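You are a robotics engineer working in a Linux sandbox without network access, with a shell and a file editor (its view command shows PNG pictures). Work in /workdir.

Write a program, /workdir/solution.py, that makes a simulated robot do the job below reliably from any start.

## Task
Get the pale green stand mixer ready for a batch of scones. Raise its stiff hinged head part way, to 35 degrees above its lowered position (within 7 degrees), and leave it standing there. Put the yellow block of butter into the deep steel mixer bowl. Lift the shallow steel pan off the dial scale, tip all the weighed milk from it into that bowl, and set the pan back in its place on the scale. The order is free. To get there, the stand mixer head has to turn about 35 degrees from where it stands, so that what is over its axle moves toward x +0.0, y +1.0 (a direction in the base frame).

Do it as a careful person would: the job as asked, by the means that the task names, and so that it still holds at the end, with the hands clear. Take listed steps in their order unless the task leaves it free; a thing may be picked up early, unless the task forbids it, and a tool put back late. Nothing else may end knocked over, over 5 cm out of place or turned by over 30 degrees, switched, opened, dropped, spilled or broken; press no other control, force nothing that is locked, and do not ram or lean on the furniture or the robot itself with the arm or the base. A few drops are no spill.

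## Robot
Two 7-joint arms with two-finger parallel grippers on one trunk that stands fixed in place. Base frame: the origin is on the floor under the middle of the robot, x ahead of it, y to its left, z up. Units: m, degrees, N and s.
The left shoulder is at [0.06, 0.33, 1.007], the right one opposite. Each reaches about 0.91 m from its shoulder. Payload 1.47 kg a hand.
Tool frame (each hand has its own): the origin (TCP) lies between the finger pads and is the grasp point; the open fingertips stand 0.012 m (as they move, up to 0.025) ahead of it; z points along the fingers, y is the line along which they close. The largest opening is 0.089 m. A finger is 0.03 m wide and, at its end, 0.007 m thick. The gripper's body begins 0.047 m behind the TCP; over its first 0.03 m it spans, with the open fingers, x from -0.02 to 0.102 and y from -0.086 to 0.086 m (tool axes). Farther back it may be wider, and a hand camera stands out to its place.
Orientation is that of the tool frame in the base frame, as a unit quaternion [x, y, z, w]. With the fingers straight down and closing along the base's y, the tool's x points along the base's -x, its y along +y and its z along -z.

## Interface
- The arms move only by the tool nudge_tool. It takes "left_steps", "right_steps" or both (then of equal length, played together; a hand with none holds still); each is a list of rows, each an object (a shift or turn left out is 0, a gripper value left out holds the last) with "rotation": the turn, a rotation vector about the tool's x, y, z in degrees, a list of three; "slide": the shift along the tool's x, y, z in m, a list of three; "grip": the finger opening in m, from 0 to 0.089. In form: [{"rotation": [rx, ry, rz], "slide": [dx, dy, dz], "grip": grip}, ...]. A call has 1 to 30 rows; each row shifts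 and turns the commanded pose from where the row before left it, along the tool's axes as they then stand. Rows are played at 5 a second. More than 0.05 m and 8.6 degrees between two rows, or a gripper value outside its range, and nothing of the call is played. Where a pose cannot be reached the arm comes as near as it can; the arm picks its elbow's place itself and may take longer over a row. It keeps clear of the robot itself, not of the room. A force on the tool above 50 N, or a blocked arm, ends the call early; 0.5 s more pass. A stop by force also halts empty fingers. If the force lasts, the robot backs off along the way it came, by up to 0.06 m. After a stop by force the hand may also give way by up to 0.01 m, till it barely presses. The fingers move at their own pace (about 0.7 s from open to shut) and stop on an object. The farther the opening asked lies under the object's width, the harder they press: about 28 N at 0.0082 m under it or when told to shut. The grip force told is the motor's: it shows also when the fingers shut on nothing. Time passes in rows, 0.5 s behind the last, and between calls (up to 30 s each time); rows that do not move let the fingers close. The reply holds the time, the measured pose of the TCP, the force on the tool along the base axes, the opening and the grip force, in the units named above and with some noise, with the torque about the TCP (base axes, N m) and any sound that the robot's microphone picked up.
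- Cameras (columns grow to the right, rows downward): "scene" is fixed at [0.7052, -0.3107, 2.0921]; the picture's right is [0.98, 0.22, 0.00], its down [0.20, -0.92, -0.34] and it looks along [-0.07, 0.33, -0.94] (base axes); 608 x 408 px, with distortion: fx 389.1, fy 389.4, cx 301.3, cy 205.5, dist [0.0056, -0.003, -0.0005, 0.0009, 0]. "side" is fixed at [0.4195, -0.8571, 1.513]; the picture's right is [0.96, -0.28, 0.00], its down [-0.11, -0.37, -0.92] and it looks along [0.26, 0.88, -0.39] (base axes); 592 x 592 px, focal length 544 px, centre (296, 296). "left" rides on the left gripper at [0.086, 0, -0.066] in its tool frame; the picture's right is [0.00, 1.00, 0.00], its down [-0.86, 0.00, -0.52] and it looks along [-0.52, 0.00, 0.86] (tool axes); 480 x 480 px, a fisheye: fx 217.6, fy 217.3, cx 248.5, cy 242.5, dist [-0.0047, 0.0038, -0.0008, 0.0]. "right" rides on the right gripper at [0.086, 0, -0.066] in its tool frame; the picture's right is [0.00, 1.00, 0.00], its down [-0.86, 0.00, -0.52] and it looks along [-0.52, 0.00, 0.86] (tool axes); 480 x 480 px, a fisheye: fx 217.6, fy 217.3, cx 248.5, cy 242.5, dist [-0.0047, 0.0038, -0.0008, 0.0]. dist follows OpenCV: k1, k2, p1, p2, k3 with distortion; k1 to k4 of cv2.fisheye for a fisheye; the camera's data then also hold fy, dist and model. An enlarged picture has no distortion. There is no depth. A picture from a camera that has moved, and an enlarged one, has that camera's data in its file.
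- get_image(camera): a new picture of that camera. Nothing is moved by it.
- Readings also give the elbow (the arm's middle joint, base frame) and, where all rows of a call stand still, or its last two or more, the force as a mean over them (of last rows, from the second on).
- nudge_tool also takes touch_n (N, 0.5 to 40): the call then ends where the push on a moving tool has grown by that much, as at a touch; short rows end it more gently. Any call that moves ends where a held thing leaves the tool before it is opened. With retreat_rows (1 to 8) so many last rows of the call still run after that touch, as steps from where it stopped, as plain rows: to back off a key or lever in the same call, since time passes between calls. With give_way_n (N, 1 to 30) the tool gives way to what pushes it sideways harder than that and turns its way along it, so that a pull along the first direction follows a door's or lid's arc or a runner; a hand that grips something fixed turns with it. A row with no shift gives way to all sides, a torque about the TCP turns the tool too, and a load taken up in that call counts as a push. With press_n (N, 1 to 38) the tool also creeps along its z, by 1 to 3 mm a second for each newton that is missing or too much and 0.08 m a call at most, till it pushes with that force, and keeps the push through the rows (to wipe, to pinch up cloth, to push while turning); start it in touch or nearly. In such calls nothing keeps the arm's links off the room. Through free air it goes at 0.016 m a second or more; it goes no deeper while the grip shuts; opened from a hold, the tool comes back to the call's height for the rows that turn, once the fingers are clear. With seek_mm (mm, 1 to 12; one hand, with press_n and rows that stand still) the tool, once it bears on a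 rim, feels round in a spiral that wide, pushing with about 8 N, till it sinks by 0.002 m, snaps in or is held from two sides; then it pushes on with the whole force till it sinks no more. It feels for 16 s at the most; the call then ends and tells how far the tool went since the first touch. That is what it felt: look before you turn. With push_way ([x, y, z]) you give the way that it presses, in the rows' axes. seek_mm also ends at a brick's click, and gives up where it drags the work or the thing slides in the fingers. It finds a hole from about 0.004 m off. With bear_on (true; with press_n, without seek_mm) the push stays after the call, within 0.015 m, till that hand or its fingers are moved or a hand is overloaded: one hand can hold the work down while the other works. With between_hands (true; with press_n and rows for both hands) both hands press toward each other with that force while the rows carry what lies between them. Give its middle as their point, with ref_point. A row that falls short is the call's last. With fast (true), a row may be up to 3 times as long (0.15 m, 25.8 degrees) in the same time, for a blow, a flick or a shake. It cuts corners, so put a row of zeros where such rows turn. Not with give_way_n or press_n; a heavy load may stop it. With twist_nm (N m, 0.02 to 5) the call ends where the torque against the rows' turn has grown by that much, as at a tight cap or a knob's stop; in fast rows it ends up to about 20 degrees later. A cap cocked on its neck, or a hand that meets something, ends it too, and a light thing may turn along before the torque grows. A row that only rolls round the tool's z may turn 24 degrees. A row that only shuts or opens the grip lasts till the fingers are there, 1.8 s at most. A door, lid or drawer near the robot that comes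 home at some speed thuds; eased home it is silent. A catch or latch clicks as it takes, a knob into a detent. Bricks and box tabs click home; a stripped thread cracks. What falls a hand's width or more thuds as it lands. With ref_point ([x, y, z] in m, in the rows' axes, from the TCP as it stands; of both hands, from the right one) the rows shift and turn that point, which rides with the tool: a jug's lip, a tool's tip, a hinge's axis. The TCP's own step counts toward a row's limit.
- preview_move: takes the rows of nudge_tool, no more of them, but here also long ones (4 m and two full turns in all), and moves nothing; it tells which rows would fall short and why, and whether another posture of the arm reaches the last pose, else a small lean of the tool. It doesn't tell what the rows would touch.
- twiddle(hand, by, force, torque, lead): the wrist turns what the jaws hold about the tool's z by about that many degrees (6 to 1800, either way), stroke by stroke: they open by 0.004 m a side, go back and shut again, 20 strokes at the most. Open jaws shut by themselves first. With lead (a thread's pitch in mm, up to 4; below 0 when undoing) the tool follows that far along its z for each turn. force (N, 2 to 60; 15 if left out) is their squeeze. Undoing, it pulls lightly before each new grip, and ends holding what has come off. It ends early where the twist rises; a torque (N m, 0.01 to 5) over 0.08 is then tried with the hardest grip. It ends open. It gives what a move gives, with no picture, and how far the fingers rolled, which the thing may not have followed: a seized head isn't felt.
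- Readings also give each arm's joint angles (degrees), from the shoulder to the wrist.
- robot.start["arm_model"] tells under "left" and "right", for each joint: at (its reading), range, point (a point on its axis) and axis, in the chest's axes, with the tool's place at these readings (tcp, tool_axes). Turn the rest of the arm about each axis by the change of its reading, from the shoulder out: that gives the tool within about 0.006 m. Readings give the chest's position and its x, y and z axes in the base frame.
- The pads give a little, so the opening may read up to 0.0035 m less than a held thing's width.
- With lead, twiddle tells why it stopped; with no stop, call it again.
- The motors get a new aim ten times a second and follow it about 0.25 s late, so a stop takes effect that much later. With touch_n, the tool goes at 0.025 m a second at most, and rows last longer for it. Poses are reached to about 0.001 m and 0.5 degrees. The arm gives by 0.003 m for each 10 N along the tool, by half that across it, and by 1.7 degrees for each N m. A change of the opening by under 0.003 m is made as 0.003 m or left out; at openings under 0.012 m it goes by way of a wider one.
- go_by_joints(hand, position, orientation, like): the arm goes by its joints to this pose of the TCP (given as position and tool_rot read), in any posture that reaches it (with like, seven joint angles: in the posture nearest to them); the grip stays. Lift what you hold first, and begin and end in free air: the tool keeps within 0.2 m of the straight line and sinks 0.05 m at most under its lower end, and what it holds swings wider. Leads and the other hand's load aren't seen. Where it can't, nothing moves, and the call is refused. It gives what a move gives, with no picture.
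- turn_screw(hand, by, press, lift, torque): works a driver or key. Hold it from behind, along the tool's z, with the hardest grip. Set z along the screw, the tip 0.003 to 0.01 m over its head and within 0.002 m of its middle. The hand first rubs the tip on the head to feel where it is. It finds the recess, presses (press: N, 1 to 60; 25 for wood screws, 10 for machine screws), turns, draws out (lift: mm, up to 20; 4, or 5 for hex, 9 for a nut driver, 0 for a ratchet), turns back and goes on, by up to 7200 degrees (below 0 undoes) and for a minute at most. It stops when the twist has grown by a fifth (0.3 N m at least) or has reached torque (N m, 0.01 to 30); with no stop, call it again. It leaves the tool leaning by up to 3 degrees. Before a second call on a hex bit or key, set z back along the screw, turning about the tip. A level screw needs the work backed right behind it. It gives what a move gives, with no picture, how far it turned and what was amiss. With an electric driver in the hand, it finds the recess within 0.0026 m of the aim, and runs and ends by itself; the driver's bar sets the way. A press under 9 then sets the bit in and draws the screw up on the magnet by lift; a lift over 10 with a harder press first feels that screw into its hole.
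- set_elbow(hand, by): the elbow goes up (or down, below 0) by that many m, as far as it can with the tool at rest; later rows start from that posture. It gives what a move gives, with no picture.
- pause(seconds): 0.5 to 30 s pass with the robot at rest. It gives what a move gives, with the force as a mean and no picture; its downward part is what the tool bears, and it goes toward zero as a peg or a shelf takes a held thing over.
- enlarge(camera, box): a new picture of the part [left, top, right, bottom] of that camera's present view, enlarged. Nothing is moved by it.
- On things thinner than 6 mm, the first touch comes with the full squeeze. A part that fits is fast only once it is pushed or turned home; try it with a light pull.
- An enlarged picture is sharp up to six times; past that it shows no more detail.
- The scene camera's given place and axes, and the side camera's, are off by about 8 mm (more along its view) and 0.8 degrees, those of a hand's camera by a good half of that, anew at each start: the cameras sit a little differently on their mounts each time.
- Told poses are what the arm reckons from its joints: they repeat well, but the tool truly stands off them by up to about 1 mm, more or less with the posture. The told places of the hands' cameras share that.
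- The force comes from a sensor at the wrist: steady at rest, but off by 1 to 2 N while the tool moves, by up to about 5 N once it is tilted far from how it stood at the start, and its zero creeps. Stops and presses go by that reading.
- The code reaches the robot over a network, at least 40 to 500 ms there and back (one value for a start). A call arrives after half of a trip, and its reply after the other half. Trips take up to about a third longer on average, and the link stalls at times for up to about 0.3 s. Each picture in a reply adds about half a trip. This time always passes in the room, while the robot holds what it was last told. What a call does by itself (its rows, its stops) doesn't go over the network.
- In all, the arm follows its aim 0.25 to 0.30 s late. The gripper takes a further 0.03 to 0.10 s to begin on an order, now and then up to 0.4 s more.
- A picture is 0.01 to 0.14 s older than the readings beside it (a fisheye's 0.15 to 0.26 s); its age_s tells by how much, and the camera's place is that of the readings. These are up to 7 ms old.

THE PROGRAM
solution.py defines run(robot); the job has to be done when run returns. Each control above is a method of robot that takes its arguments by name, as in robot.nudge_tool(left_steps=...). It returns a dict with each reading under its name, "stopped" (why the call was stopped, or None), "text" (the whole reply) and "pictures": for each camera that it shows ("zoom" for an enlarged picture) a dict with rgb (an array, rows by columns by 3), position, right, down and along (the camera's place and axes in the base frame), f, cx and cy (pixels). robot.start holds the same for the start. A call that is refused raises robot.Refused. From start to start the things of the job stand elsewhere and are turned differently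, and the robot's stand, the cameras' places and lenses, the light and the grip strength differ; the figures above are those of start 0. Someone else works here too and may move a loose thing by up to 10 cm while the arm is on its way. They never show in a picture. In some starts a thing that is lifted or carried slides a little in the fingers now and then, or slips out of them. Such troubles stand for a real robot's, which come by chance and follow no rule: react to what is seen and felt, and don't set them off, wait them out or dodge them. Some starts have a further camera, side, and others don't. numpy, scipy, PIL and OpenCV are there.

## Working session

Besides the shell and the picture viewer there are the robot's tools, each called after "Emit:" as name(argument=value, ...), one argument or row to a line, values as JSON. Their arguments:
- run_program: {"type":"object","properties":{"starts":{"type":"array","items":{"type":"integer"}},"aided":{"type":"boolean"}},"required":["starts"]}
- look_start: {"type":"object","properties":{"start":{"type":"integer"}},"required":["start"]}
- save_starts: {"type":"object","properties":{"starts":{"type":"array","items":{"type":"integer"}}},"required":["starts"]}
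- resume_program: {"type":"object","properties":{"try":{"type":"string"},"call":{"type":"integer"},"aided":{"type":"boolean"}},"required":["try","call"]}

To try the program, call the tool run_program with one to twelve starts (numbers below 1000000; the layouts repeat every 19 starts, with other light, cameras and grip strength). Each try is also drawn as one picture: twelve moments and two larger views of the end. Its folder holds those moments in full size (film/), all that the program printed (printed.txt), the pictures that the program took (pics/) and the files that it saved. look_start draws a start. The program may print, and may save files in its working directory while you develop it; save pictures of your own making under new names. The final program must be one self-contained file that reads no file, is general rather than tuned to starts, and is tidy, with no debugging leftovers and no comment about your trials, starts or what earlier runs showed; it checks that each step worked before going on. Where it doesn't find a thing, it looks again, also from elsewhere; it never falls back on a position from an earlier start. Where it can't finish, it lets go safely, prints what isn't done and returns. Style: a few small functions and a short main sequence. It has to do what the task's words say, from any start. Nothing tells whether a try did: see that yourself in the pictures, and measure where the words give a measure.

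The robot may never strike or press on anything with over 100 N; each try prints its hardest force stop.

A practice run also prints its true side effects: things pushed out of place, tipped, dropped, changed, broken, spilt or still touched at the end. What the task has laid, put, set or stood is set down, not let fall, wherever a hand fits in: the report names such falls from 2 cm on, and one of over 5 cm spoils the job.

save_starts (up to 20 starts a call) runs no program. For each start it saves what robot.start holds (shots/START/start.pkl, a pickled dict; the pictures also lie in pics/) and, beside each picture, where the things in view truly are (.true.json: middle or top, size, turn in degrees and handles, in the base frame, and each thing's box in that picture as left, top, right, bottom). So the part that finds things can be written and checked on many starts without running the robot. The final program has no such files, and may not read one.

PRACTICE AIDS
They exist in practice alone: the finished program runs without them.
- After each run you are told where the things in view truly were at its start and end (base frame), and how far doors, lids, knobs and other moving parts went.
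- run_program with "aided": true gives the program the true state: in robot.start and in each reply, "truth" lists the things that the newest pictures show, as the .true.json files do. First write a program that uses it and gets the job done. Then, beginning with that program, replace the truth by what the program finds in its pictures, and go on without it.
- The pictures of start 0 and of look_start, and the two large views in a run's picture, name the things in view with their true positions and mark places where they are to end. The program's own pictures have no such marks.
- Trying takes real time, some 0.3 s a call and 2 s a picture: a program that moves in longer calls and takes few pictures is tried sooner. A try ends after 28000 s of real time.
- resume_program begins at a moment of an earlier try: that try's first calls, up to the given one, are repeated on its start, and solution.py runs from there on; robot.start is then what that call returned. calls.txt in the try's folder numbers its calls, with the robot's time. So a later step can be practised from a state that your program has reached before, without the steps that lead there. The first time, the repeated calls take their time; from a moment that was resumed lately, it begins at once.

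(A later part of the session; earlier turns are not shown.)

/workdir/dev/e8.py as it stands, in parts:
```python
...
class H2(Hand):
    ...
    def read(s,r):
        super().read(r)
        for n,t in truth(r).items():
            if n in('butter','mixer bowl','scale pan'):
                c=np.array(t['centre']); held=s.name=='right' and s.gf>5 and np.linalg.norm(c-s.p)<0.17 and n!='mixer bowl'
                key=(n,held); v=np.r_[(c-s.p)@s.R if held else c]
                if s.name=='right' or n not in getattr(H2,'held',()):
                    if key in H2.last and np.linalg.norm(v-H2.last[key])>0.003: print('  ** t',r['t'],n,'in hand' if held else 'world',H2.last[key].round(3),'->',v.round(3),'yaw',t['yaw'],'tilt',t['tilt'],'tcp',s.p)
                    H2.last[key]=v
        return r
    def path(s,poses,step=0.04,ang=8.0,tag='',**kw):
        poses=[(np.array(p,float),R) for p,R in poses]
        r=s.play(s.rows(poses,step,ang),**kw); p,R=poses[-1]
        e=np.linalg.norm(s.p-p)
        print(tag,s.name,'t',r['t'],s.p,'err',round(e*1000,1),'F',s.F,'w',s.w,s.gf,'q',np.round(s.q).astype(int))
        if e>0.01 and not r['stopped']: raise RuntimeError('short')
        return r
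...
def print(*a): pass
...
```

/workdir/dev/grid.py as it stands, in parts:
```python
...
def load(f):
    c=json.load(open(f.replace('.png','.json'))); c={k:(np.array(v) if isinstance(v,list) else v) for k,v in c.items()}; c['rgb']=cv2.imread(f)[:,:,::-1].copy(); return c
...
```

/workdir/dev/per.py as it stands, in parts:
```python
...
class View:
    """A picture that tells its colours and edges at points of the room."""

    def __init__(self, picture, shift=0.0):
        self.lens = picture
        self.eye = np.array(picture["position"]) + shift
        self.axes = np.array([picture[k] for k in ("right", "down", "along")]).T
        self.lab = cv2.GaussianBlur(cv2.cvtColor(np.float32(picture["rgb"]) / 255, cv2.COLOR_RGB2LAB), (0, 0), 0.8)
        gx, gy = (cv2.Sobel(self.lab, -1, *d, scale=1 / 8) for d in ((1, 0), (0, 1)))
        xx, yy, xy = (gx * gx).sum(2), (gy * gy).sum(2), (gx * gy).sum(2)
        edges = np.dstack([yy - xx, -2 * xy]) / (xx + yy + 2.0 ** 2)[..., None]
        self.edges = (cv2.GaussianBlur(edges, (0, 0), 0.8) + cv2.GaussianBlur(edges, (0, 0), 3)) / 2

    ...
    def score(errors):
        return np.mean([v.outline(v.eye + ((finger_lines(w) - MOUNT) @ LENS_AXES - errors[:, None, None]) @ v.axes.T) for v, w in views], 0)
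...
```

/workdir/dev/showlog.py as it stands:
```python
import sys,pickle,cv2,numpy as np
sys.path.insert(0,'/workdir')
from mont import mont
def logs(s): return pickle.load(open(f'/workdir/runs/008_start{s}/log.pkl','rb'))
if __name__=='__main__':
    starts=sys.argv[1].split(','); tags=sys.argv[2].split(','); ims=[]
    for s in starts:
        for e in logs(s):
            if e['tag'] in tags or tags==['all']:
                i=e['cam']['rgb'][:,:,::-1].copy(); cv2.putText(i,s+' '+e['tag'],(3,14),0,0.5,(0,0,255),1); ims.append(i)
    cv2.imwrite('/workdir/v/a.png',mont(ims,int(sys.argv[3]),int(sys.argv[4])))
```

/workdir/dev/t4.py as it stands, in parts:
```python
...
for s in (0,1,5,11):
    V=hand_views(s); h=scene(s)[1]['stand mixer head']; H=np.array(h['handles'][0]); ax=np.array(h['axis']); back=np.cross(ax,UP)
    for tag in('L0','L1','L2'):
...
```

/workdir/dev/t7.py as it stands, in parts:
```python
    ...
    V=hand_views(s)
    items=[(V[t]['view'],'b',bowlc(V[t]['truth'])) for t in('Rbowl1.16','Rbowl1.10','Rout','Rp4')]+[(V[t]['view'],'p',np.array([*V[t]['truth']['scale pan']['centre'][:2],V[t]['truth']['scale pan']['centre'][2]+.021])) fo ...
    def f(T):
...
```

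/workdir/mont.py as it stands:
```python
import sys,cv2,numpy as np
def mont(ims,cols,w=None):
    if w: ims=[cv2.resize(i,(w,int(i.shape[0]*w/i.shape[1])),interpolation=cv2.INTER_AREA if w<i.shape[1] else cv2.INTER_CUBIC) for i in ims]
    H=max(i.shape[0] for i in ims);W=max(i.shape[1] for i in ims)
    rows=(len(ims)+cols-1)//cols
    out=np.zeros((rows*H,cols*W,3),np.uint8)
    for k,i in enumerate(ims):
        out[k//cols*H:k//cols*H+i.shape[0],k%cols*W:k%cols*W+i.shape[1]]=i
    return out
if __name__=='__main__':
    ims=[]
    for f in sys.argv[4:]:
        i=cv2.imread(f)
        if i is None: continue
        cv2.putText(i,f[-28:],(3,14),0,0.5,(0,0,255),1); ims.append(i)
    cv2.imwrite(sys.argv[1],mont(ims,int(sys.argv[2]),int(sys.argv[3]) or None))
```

View /workdir/v/a.png

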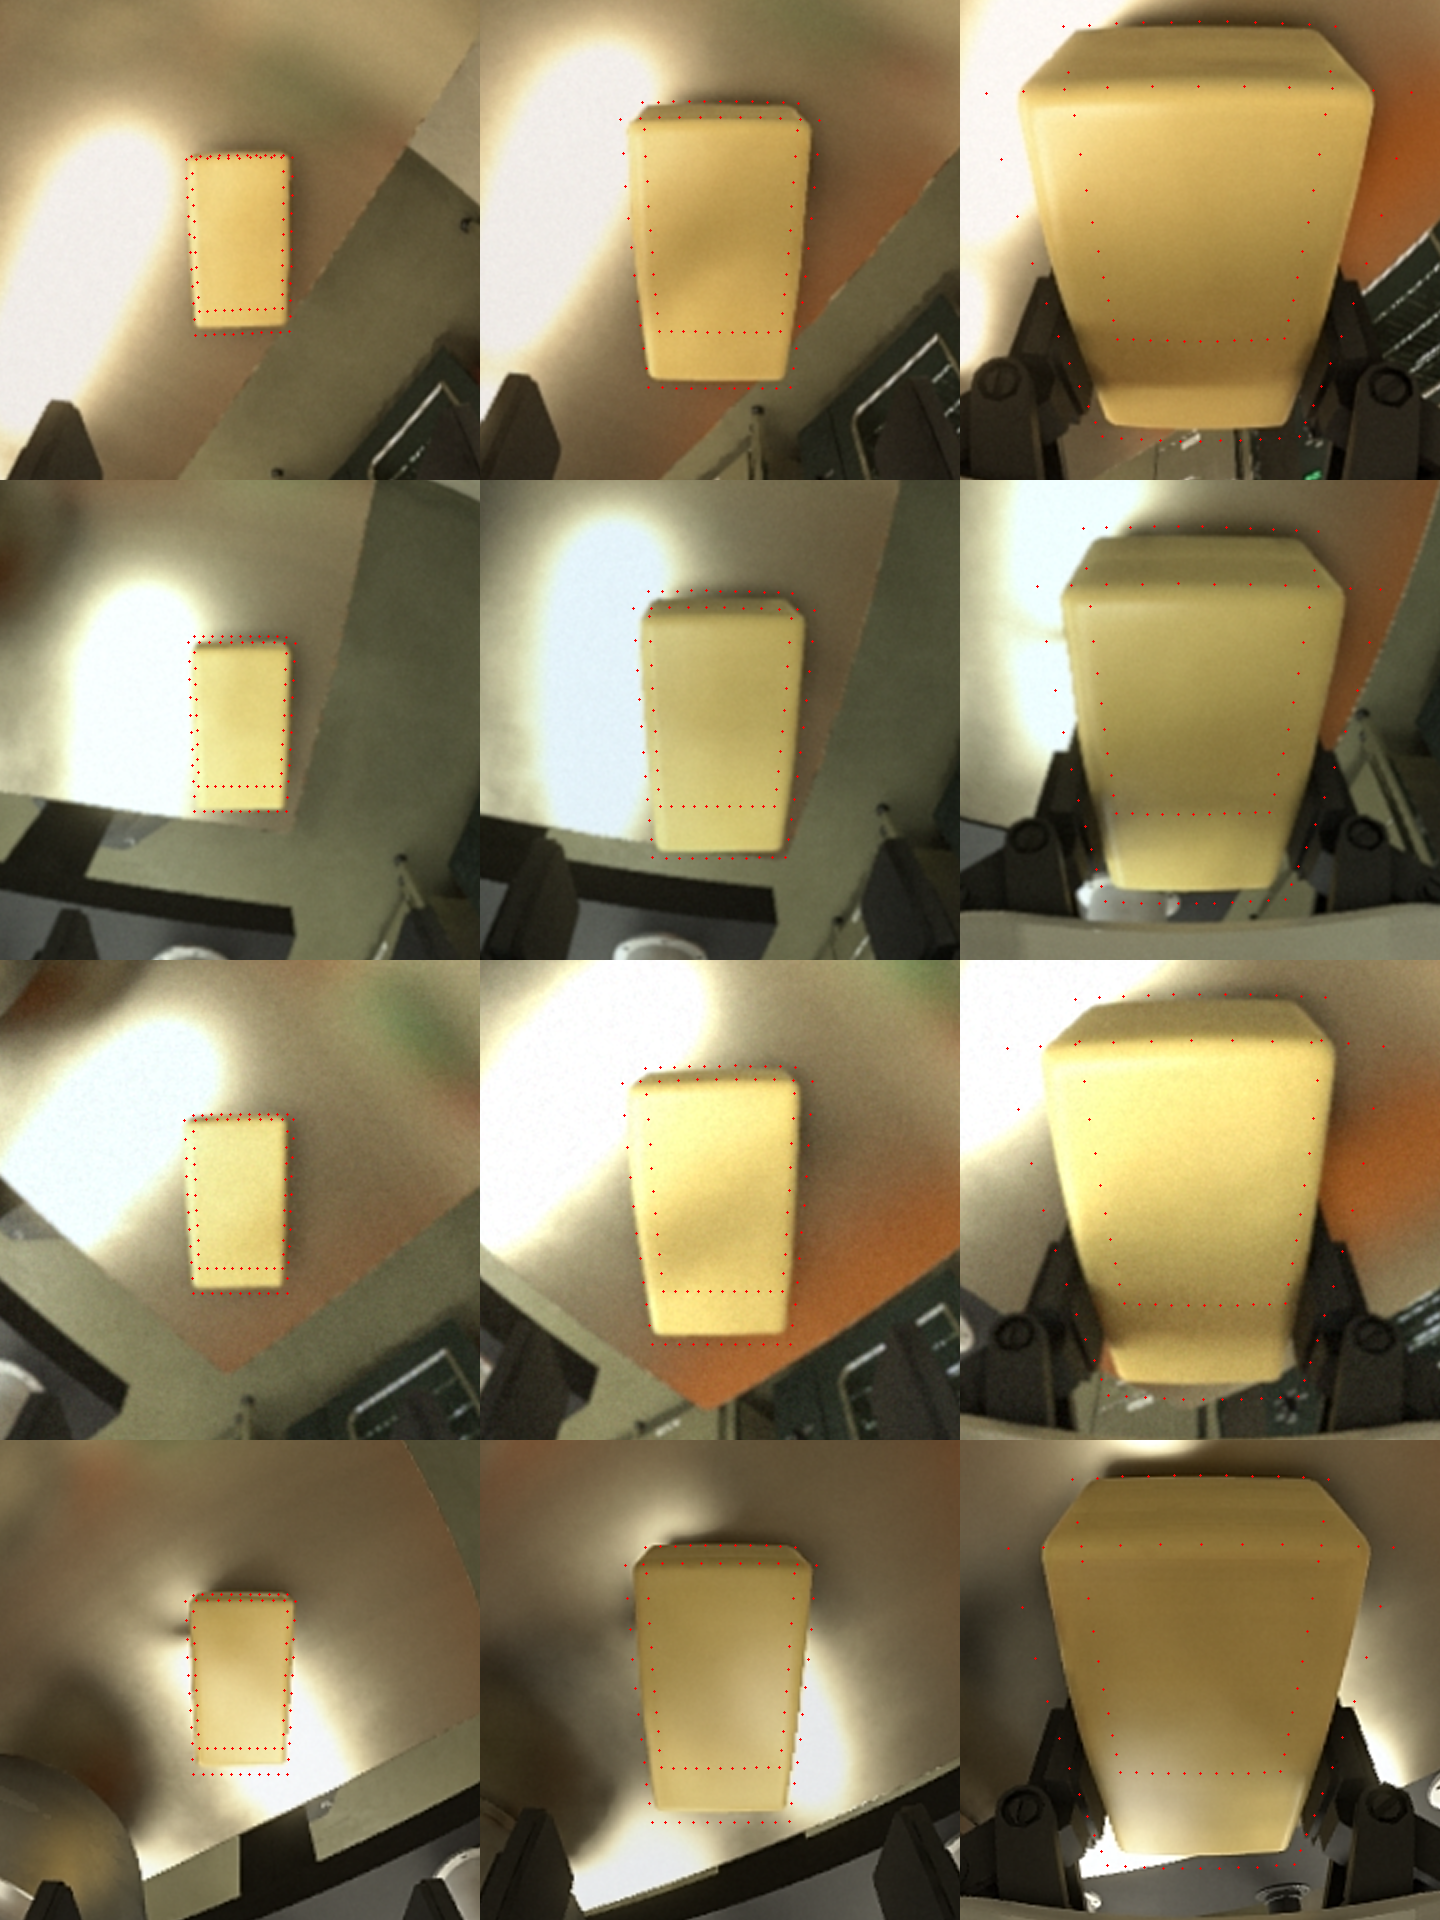

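```bash
cd /workdir && cat > dev/sol.py <<'E'
"""Ready a stand mixer: raise its head, put the butter into the bowl, pour the milk in after it.

The overhead camera finds each thing roughly; a hand's camera then fixes it from close by.
A spot is (x, y, z, yaw, pitch, roll) in m and degrees; a pose is a 4 x 4 matrix.
"""
import cv2
import numpy as np
from scipy.spatial.transform import Rotation

UP = np.array([0.0, 0.0, 1.0])
SHOULDER = np.array([0.06, -0.33, 1.007])
LENS_PLACE = np.array([0.086, 0.0, -0.066])
LENS_AXES = np.array([[0, 1, 0], [-0.8561, 0, -0.5168], [-0.5168, 0, 0.8561]]).T

COUNTER = 0.9
BUTTER = np.array([0.1, 0.055, 0.036])
BOWL_RADIUS, BOWL_RIM = 0.099, COUNTER + 0.15
PAN_RADIUS, PAN_RIM = 0.139, COUNTER + 0.168
HANDLE_HEIGHT = COUNTER + 0.288
HINGE = np.array([0.301, 0.0, -0.055])  # from the handle of the lowered head
HEAD_ANGLE = 35

# Lab colours with their tolerances.
YELLOW = (75, 1, 45), (35, 10, 14)
PALE_GREEN = (78, -9, 18), (22, 6, 14)
DARK = (15, 0, 5), (22, 20, 20)
GREY = (40, 0, 8), (30, 10, 16)
WHITE = (92, -2, 16), (18, 10, 18)


class Trouble(Exception):
    """A step did not work out."""


# ---------------------------------------------------------------- geometry

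def turns(spots):
    return Rotation.from_euler("ZYX", spots[..., 3:], degrees=True).as_matrix()


def frame(x=0.0, y=0.0, z=0.0, yaw=0.0, pitch=0.0, roll=0.0):
    pose = np.eye(4)
    pose[:3, :3], pose[:3, 3] = turns(np.array([x, y, z, yaw, pitch, roll], float)), (x, y, z)
    return pose


def spot_of(pose):
    return np.r_[pose[:3, 3], Rotation.from_matrix(pose[:3, :3]).as_euler("ZYX", degrees=True)]


def difference(start, end):
    """The shift and the turn (a rotation vector in degrees) from one pose to another, in the first one's axes."""
    step = np.linalg.inv(start) @ end
    return step[:3, 3], Rotation.from_matrix(step[:3, :3]).as_rotvec(degrees=True)


def between(start, end, part):
    shift, turn = difference(start, end)
    step = frame(*part * shift)
    step[:3, :3] = Rotation.from_rotvec(part * turn, degrees=True).as_matrix()
    return start @ step


def eased(count):
    part = np.arange(1, count + 1) / count
    return part - np.sin(2 * np.pi * part) / (2 * np.pi)


def bearing(spot):
    """The direction from the right shoulder to a spot, in degrees."""
    return np.degrees(np.arctan2(spot[1] - SHOULDER[1], spot[0] - SHOULDER[0]))


def from_above(x, y, z, yaw):
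    """The right hand pointing down, leaning outward only as far as its reach demands."""
    out = bearing((x, y))
    for lean in range(45):
        pose = frame(x, y, z, out, -lean) @ frame(yaw=yaw - out, roll=180)
        wrist = (np.linalg.inv(pose) @ [*SHOULDER, 1])[:3] + 0.247 * UP
        if np.hypot(wrist[2], np.hypot(*wrist[:2]) - 0.076) < 0.625:
            break
    return pose


def placed(points, spots):
    """A thing's points as they lie with the thing at each of the spots."""
    moved = points.reshape(-1, 3) @ turns(spots).transpose(0, 2, 1) + spots[:, None, :3]
    return moved.reshape(len(spots), *points.shape)


def strokes(ends, count=7):
    ends = np.array(ends, float)
    return np.linspace(ends[:, 0], ends[:, 1], count, axis=1)


def ring(radius, z=0.0, count=49):
    angle = np.linspace(0, 2 * np.pi, count)
    return np.stack([radius * np.cos(angle), radius * np.sin(angle), np.full(count, z)], 1)[None]


def unit(vectors):
    return vectors / np.linalg.norm(vectors, axis=-1, keepdims=True)


# ---------------------------------------------------------------- seeing

class View:
    """A picture that tells its colours and edges at points of the room."""

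    def __init__(self, picture, lens_error=(0, 0, 0)):
        self.lens = picture
        self.axes = np.array([picture[axis] for axis in ("right", "down", "along")]).T
        self.eye = picture["position"] + self.axes @ lens_error
        lab = cv2.cvtColor(np.float32(picture["rgb"]) / 255, cv2.COLOR_RGB2LAB)
        self.lab = cv2.GaussianBlur(lab, (0, 0), 0.8)
        dx, dy = (cv2.Sobel(self.lab, -1, *order, scale=1 / 8) for order in ((1, 0), (0, 1)))
        xx, yy, xy = (dx * dx).sum(2), (dy * dy).sum(2), (dx * dy).sum(2)
        edges = np.dstack([yy - xx, -2 * xy]) / (xx + yy + 4)[..., None]  # cos and sin of twice their direction
        self.edges = (cv2.GaussianBlur(edges, (0, 0), 0.8) + cv2.GaussianBlur(edges, (0, 0), 3)) / 2

    def pixels(self, points):
        x, y, z = np.moveaxis((points - self.eye) @ self.axes, -1, 0)
        lens, off_axis = self.lens, np.hypot(x, y) + 1e-9
        ray = np.arctan2(off_axis, z)
        if lens.get("model") != "fisheye":
            ray = np.tan(np.minimum(ray, 1.1))
        k1, k2 = lens.get("dist", (0, 0))[:2]
        scale = lens["f"] * ray * (1 + k1 * ray ** 2 + k2 * ray ** 4) / off_axis
        return np.float32(np.stack([lens["cx"] - 0.5 + scale * x, lens["cy"] - 0.5 + scale * y], -1))

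    def likeness(self, points, colour):
        """For each trial, how much its points show the colour: 0 to 1."""
        lab = cv2.remap(self.lab, self.pixels(points.reshape(len(points), -1, 3)), None, cv2.INTER_LINEAR)
        return np.exp(-(((lab - np.float32(colour[0])) / np.float32(colour[1])) ** 2).sum(-1)).mean(1)

    def outline(self, lines):
        """For each trial, how well edges run along its lines: 0 to 1."""
        uv = self.pixels(lines)
        step = np.diff(uv, axis=2).reshape(len(uv), -1, 2)
        middle = (uv[:, :, 1:] + uv[:, :, :-1]).reshape(step.shape) / 2
        seen = cv2.remap(self.edges, middle, None, cv2.INTER_LINEAR)
        twice = 2 * np.arctan2(step[..., 1], step[..., 0])
        return (seen[..., 0] * np.cos(twice) + seen[..., 1] * np.sin(twice)).mean(1)


def search(score, centre, reach, count=20000):
    """The best-scoring numbers within reach of the centre, and their score."""
    random, reach = np.random.default_rng(0), np.array(reach, float)
    trials = centre + reach * random.uniform(-1, 1, (count, len(reach)))
    step = 1.5 * reach / count ** (1 / np.count_nonzero(reach))
    for _ in range(12):
        scores = score(trials)
        best = trials[np.argsort(-scores)[:20]]
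        trials = np.r_[best, np.repeat(best, 20, 0) + step * random.normal(size=(400, len(reach)))]
        trials, step = np.clip(trials, centre - reach, centre + reach), 0.72 * step
    return best[0], scores.max()


def fingers_score(view, errors, width):
    """How well the hand's own fingertips match if its camera is off its mount by these errors."""
    tip = np.sqrt(0.055 ** 2 - (width / 2 - 0.009) ** 2) - 0.030
    corners = np.array([[15, 7, -14], [15, 7, 0], [15, 0.8, 0], [-15, 0.8, 0], [-15, 0.8, -34]]) / 1000
    finger = strokes(np.stack([corners[:-1], corners[1:]], 1), 8) + [0, width / 2, tip]
    seen = (np.r_[finger, finger * [1, -1, 1]] - LENS_PLACE) @ LENS_AXES
    return view.outline(view.eye + (seen - errors[:, None, None]) @ view.axes.T)


def head_score(view, spots):
    """The lowered head from above: a pale green top with dark vents at its rear. Its origin is the handle."""
    vents = placed(strokes([[(x, -0.035, 0.06), (x, 0.035, 0.06)] for x in (0.24, 0.265, 0.29)]), spots)
    sides = [[(0.1, y, 0.058), (0.32, y, 0.058)] for y in (-0.058, 0.058)] + [[(0.34, -0.045, 0.058), (0.34, 0.045, 0.058)]]
    top = strokes([[(0.04, y, 0.06), (0.2, y, 0.06)] for y in (-0.035, 0, 0.035)], 4)
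    around = strokes([[(0.04, y, 0.06), (0.3, y, 0.06)] for y in (-0.11, 0.11)] + [[(-0.05, -0.04, 0), (-0.05, 0.04, 0)]], 3)
    green = view.likeness(placed(top, spots), PALE_GREEN) - view.likeness(placed(around, spots), PALE_GREEN) / 2
    return (view.outline(vents) + view.outline(placed(strokes(sides), spots))) / 4 + (green - view.likeness(vents, PALE_GREEN) / 2) / 2


def handle_score(view, spots):
    """A dark bar on two legs."""
    bar = [[(0, 0, 0), (0, y, 0)] for y in (-0.03, 0.03)] + [[(0.006, y, 0), (0.026, y, 0)] for y in (-0.035, 0.035)]
    middle = placed(strokes(bar), spots)
    across = unit(np.cross(np.gradient(middle, axis=2), middle - view.eye))
    edges, beside = (np.concatenate([middle + gap * across, middle - gap * across], 1) for gap in (0.0052, 0.011))
    return (view.outline(edges) + view.likeness(middle, DARK) - view.likeness(beside, DARK)) / 2


def butter_score(view, spots):
    """A yellow block. A side that faces the camera is outlined at its foot, the others at their top."""
    half = BUTTER / 2 - 0.0015
    corners = np.array([[1, 1, 0], [-1, 1, 0], [-1, -1, 0], [1, -1, 0], [1, 1, 0]]) * half
    sides = placed(strokes(np.stack([corners[:-1], corners[1:]], 1), 11)[:, 1:-1], spots)
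    outward = unit(sides[:, :, 4:5] - spots[:, None, None, :3])
    facing = np.sign((outward * (view.eye - sides[:, :, 4:5])).sum(-1, keepdims=True))
    edges = sides - facing * half[2] * UP
    inside, outside = (view.likeness(edges[:, :, ::2] + gap * outward, YELLOW) for gap in (-0.008, 0.008))
    return (view.outline(edges) + inside - outside) / 2


def bowl_score(view, spots):
    """A rim round a grey wall."""
    wall = placed(ring(0.085, -0.01, 13), spots)
    return 0.75 * view.outline(placed(ring(BOWL_RADIUS), spots)) + (view.likeness(wall, GREY) - view.likeness(wall, WHITE)) / 4


def pan_score(view, spots):
    """A rim round a light floor."""
    floor = placed(ring(0.06, -0.03, 13), spots)
    return 0.75 * view.outline(placed(ring(PAN_RADIUS), spots)) + view.likeness(floor, WHITE) / 4
E
sed -i 's/COUNTER + 0.168/COUNTER + 0.268/' dev/sol.py
cat > dev/data.py <<'E'
import sys,time,glob,json,os; sys.path.insert(0,'/workdir/dev')
from showlog import *
from sol import *
np.set_printoptions(precision=1,suppress=True,linewidth=220)
STARTS=[0,1,5,7,8,11,14,15,17,18]
def scene(s):
    S=pickle.load(open(f'/workdir/shots/{s}/start.pkl','rb')); T={}
    for f in glob.glob(f'/workdir/shots/{s}/pics/*.true.json'):
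        for t in json.load(open(f))['things']: T[t['name']]=t
    return S,T
def hand_views(s):
    L=logs(s); out={}; err={}
    for h,tags in(('L',['L0','L1']),('R',['R0','R1'])):
        vs=[(View(e['cam']),e['w']) for e in L if e['tag'] in tags]
        err[h]=search(lambda t:np.mean([fingers_score(v,t,w) for v,w in vs],0),0,[.016,.016,.028],6000)[0]
    for e in L:
        e['view']=View(e['cam'],err[e['tag'][0]]) if e['tag'][0] in 'LR' else View(e['cam']); out[e['tag']]=e
    return out
def draw(view,lines,k=3,box=None,col=(0,0,255)):
    im=cv2.resize(view.lens['rgb'][:,:,::-1],None,fx=k,fy=k,interpolation=cv2.INTER_CUBIC)
    uv=(view.pixels(lines.reshape(1,-1,3))[0]+.5)*k
    for u in uv: cv2.circle(im,(int(u[0]),int(u[1])),max(1,int(k*.6)),col,-1)
    if box:
        c=uv.mean(0).astype(int); x0=int(np.clip(c[0]-box,0,im.shape[1]-2*box)); y0=int(np.clip(c[1]-box,0,im.shape[0]-2*box)); im=im[y0:y0+2*box,x0:x0+2*box]
    return im
def bowlc(T):
    b=T['mixer bowl']; c=np.array(b['centre']); a=np.radians(b['yaw']); return np.array([c[0]-0.0185*np.cos(a),c[1]-0.0185*np.sin(a),1.05])
def second(f,centre,reach,best,far):
    g=lambda t: f(t)-(np.linalg.norm(t[:,:2]-best[:2],axis=1)<far)
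    return search(g,centre,reach,30000)[1]
E
cat > dev/t5.py <<'E'
from data import *
for s in range(19):
    S,T=scene(s); v=View(S['pictures'][sys.argv[1]]); line='%2d '%s; t0=time.time()
    h=T['stand mixer head']; back=np.cross(h['axis'],UP); b=T['butter']; p=T['scale pan']['centre']
    for f,z,yr,true in((head_score,HANDLE_HEIGHT,180,[*h['handles'][0],np.degrees(np.arctan2(back[1],back[0]))]),(butter_score,.918,90,[*b['centre'],b['yaw']]),(bowl_score,BOWL_RIM,0,[*bowlc(T),0]),(pan_score,PAN_RIM,0,[*p,0])):
        c,r=np.array([.65,0,z,0,0,0]),[.4,.6,0,yr,0,0]
        x,sc=search(lambda t:f(v,t),c,r,30000); e=x[:4]-true; e[3]=(e[3]+max(yr,1))%max(2*yr,2)-max(yr,1)
        line+='| %4.0f %4.0f %5.1f  %.2f (%.2f) '%(e[0]*1000,e[1]*1000,e[3],sc,second(lambda t:f(v,t),c,r,x,0.08))
    print(line,'%.1f'%(time.time()-t0))
E
python3 dev/t5.py scene; python3 dev/t5.py side | head -8
cat > dev/t6.py <<'E'
from data import *
def rep(name,f,true,reach,count=20000,sec=False):
    true=np.r_[true,np.zeros(6-len(true))]; reach=np.r_[reach,np.zeros(6-len(reach))]
    c=true+reach*np.random.default_rng(1).uniform(-.6,.6,6)
    x,sc=search(f,c,reach,count); e=(x-true)*[1000,1000,1000,1,1,1]; ALL.setdefault(name,[]).append([*e,sc,second(f,c,reach,x,0.03) if sec else 0])
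    return x
ALL={}; ims=[]
for s in STARTS:
    V=hand_views(s); h=scene(s)[1]['stand mixer head']; back=np.cross(h['axis'],UP); H=[*h['handles'][0],np.degrees(np.arctan2(back[1],back[0]))]
    for tags,r in((['L1'],[.05,.05,0,0]),(['L1','L2'],[.015,.015,.01,0])):
        rep('H'+''.join(tags),lambda t:np.mean([handle_score(V[k]['view'],t) for k in tags],0),H,r,sec=len(tags)==1)
    for tag in('R1','Rb0.17','Rb0.07','Rheld0'):
        b=V[tag]['truth']['butter']
        rep('b'+tag,lambda t:butter_score(V[tag]['view'],t),[*b['centre'],b['yaw']],[.13,.13,0,90],sec=True)
    for tag in('Rbowl1.16','Rbowl1.10','Rout','Rp4','Rp5'):
        if tag in V and 'mixer bowl' in V[tag]['truth'] and V[tag]['truth']['mixer bowl']['tilt']<3:
            rep('B'+tag,lambda t:bowl_score(V[tag]['view'],t),[*bowlc(V[tag]['truth']),0],[.13,.13,0,0],sec=True)
    for tags in(['Rp0'],['Rp1'],['Rp2'],['Rp8']):
        p=V[tags[0]]['truth']['scale pan']
        rep('P'+''.join(tags),lambda t:np.mean([pan_score(V[k]['view'],t) for k in tags],0),[*p['centre'][:2],p['foot_top_z'][1]-.001,0],[.06,.06,.015,0],sec=True)
    for tag in('Rp3','Rp4','Rp7'):
        p=V[tag]['truth']['scale pan']
        x=rep('held'+tag,lambda t:pan_score(V[tag]['view'],t),[*p['centre'][:2],p['centre'][2]+.021,0],[.025,.025,.025,0,10,10])
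        ALL['held'+tag][-1][-1]=(np.hypot(*x[4:])-p['tilt'])/100
        if s in(0,1,11,17): ims.append(draw(V[tag]['view'],placed(ring(PAN_RADIUS,0,100),x[None]),1.3))
cv2.imwrite('v/a.png',mont(ims,3))
for k,v in ALL.items():
    v=np.array(v); print('%-10s'%k,'med',np.median(v[:,:6],0),'max',np.abs(v[:,:6]).max(0),'score',(v[:,6]*100).round().astype(int),(v[:,7]*100).round().astype(int))
E
python3 dev/t6.py
```

```text
 0 |    0  -25  -0.2  0.75 (0.60) |    2  -18   0.4  0.81 (0.20) |    2  -18   0.0  0.68 (0.40) |    4  -12   0.0  0.69 (0.32)  2.3
 1 |    1    1  -0.2  0.64 (0.48) |   -0  -11  -2.2  0.68 (0.24) |    3   -6   0.0  0.65 (0.35) |    3   -9   0.0  0.68 (0.27)  2.2
 2 |    8  -15   0.0  0.76 (0.54) |   12  -23  -1.4  0.76 (0.24) |   16  -15   0.0  0.60 (0.38) |   11  -13   0.0  0.65 (0.29)  2.3
 3 |   16  -16   0.2  0.70 (0.52) |   27   -2  -1.8  0.80 (0.23) |   29   -2   0.0  0.66 (0.39) |   21    1   0.0  0.61 (0.32)  2.5
 4 |   -3   12  -0.4  0.72 (0.61) |   -8    0  -1.4  0.81 (0.23) |    1    9   0.0  0.64 (0.40) |   -2    2   0.0  0.67 (0.37)  2.5
 5 |    9  -20  -0.3  0.66 (0.53) |   16  -16  -1.1  0.82 (0.18) |   18  -11   0.0  0.71 (0.37) |   17   -8   0.0  0.63 (0.34)  2.3
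 6 |  -18    6  -0.6  0.75 (0.57) |  -21   -5   1.7  0.75 (0.21) |  -14    1   0.0  0.68 (0.35) |  -14   -1   0.0  0.64 (0.34)  2.2
 7 |  -15   17   0.8  0.70 (0.55) |  -11   25   3.3  0.81 (0.20) |   -6   24   0.0  0.66 (0.39) |   -8   25   0.0  0.64 (0.37)  2.4
 8 |  -18    9   1.1  0.70 (0.51) |   -7   10   1.2  0.79 (0.22) |   -3    8   0.0  0.60 (0.40) |  -10   15   0.0  0.65 (0.32)  2.4
 9 |   17    6   2.2  0.53 (0.38) |    7   14   3.0  0.74 (0.27) |   12   12   0.0  0.60 (0.40) |    7   11   0.0  0.63 (0.28)  2.3
10 |  -15   19  -0.3  0.63 (0.49) |  -17   15  -0.3  0.79 (0.24) |   -8   17   0.0  0.65 (0.36) |  -11   16   0.0  0.62 (0.34)  2.3
11 |   -5    2   0.0  0.75 (0.62) |   -1    1   1.9  0.77 (0.22) |    4   -2   0.0  0.66 (0.30) |    1    5   0.0  0.65 (0.31)  2.3
12 |   -9  -20  -0.4  0.68 (0.45) |  -19  -12   1.5  0.56 (0.25) |   -8   -7   0.0  0.61 (0.42) |  -11  -11   0.0  0.66 (0.28)  2.4
13 |   -6    6  -1.4  0.65 (0.51) |  -11   -4  -1.5  0.81 (0.21) |   -1   -0   0.0  0.69 (0.36) |    1   -7   0.0  0.60 (0.34)  2.3
14 |  -14   -1  -0.5  0.63 (0.49) |    3   11  -0.4  0.60 (0.21) |    3    9   0.0  0.63 (0.36) |   -2   17   0.0  0.52 (0.32)  2.3
15 |   -8   10  -1.5  0.63 (0.62) |   -4   20  -0.9  0.84 (0.23) |   -1   19   0.0  0.67 (0.33) |   -7   18   0.0  0.67 (0.30)  2.3
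16 |  -17  -24   0.2  0.69 (0.54) |  -10   -8   0.2  0.67 (0.19) |   -9   -7   0.0  0.73 (0.40) |  -14   -4   0.0  0.59 (0.37)  2.3
17 |   -1    4  -0.4  0.69 (0.54) |   -5   -7  -0.7  0.76 (0.22) |    5   -1   0.0  0.64 (0.41) |    4   -7   0.0  0.61 (0.34)  2.2
18 |    1  -12  -1.1  0.71 (0.56) |    5   -0  -1.9  0.72 (0.21) |   10   -1   0.0  0.63 (0.36) |    6   -3   0.0  0.51 (0.30)  2.2
 0 |    4   26  -1.2  0.69 (0.54) |    7   -2  -0.2  0.65 (0.28) |    8    8   0.0  0.59 (0.35) |   12    7   0.0  0.64 (0.27)  2.2
 1 |   -2  -18   0.1  0.66 (0.54) |   -5    2   5.3  0.49 (0.27) | -169 -415   0.0  0.42 (0.42) |   -5    8   0.0  0.68 (0.30)  2.2
 2 |    7   71   1.0  0.49 (0.45) |    7    7   0.2  0.50 (0.28) |    4   13   0.0  0.58 (0.46) |   13   23   0.0  0.50 (0.30)  2.3
 3 |    1  -21   0.3  0.65 (0.52) |   -4   -8  -0.6  0.70 (0.25) |   -2   -8   0.0  0.55 (0.42) |   -2  -10   0.0  0.57 (0.32)  2.3
 4 |   44 -304   5.9  0.50 (0.45) |    1    9  -0.8  0.61 (0.28) |   -3   19   0.0  0.57 (0.47) |    8   25   0.0  0.52 (0.30)  2.2
 5 |  -12  -23   0.4  0.80 (0.57) |  -12  -12   0.5  0.67 (0.27) |  -10   -9   0.0  0.63 (0.33) |  -13  -14   0.0  0.65 (0.31)  2.3
 6 |    5   20   0.5  0.53 (0.44) |   -2   -1   0.1  0.58 (0.30) |    1    3   0.0  0.63 (0.36) |    1   -1   0.0  0.60 (0.33)  2.2
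 7 |   46 -189  11.1  0.30 (0.30) |   -9   13   1.2  0.51 (0.27) |  -10   22   0.0  0.57 (0.37) |   -3   26   0.0  0.47 (0.22)  2.3
HL1        med [-2.8 -3.5  0.   0.   0.   0. ] max [7.1 9.  0.  0.  0.  0. ] score [68 64 64 65 67 65 62 66 68 66] [39 36 36 36 38 35 33 41 36 36]
HL1L2      med [ 0.1  1.8 -1.5  0.   0.   0. ] max [2.4 4.9 2.2 0.  0.  0. ] score [71 68 70 69 70 68 65 70 69 70] [0 0 0 0 0 0 0 0 0 0]
bR1        med [-1.3 -0.5  0.  -0.2  0.   0. ] max [4.7 3.7 0.  2.2 0.  0. ] score [70 69 63 82 70 59 86 44 70 82] [30 27 26 31 31 25 33 21 30 32]
bRb0.17    med [-0.2  0.6  0.   0.2  0.   0. ] max [2.6 2.3 0.  0.7 0.  0. ] score [82 80 59 78 80 86 82 60 68 65] [33 31 26 31 34 34 32 27 32 30]
bRb0.07    med [0.1 0.8 0.  0.  0.  0. ] max [1.6 2.5 0.  1.2 0.  0. ] score [78 77 60 74 62 81 81 67 74 58] [33 36 30 33 38 34 34 34 31 28]
bRheld0    med [ 1.1  1.1  0.  -0.2  0.   0. ] max [ 3.9 10.4  0.   1.9  0.   0. ] score [50 54 45 44 44 59 43 54 50 41] [26 24 22 28 38 36 33 33 22 25]
BRbowl1.16 med [-1.1 -0.4  0.   0.   0.   0. ] max [2.7 2.1 0.  0.  0.  0. ] score [51 56 53 50 51 64 62 48 50] [30 28 32 28 27 31 32 32 31]
BRbowl1.10 med [-0.9 -0.6  0.   0.   0.   0. ] max [3.9 3.8 0.  0.  0.  0. ] score [59 59 46 51 54 50 58 56 54] [27 27 30 27 29 28 29 28 28]
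BRout      med [-0.3 -0.2  0.   0.   0.   0. ] max [1.9 2.2 0.  0.  0.  0. ] score [63 68 62 65 61 71 65 68] [31 27 32 29 29 31 30 31]
BRp4       med [-1.6 -1.6  0.   0.   0.   0. ] max [6.7 4.9 0.  0.  0.  0. ] score [48 57 53 53 34 43 34 54] [33 33 32 33 30 41 31 32]
BRp5       med [ 0.4 -3.   0.   0.   0.   0. ] max [ 4.2 10.8  0.   0.   0.   0. ] score [21 25 27 24 16 24 25 27] [18 18 21 19 13 18 17 20]
PRp0       med [-1.4 -1.   0.5  0.   0.   0. ] max [3.7 3.3 4.2 0.  0.  0. ] score [59 60 55 56 63 57 59 58 63 62] [41 43 39 39 45 40 41 43 45 44]
PRp1       med [ 1.7  0.  -2.6  0.   0.   0. ] max [4.5 2.9 6.5 0.  0.  0. ] score [56 47 50 40 60 57 54 49 55 56] [39 35 38 24 43 42 39 35 40 39]
PRp2       med [ 2.4  0.7 -1.7  0.   0.   0. ] max [5.  3.  5.2 0.  0.  0. ] score [48 45 45 44 50 54 53 49 51 56] [42 37 36 34 44 45 43 40 44 45]
PRp8       med [ 1.5 -0.6 -1.5  0.   0.   0. ] max [3.4 3.4 8.1 0.  0.  0. ] score [39 51 41 30 45 36 48 47 48 40] [24 38 26 16 28 25 34 32 32 24]
heldRp3    med [ 7.6  4.5 -2.5  0.  -1.   1.9] max [11.7  6.5  5.6  0.   4.1  2.7] score [55 48 47 44 53 56 54 48 52 57] [ 1  0  0  0  0  1  0  0  0 -1]
heldRp4    med [ 8.1  4.5 -3.4  0.  -0.4  1.9] max [12.2  7.7  5.9  0.   3.7  3.7] score [57 54 51 55 51 53 59 52 54 60] [ 1  0  0  0  0  1 -1  0  0  0]
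heldRp7    med [ 5.9  3.4 -2.2  0.  -0.8  2.2] max [12.2  6.   5.3  0.   6.1  8.9] score [45 54 44 34 44 44 49 49 55 36] [ 1  0  1  0  0  1 -1  0  0 -1]
```

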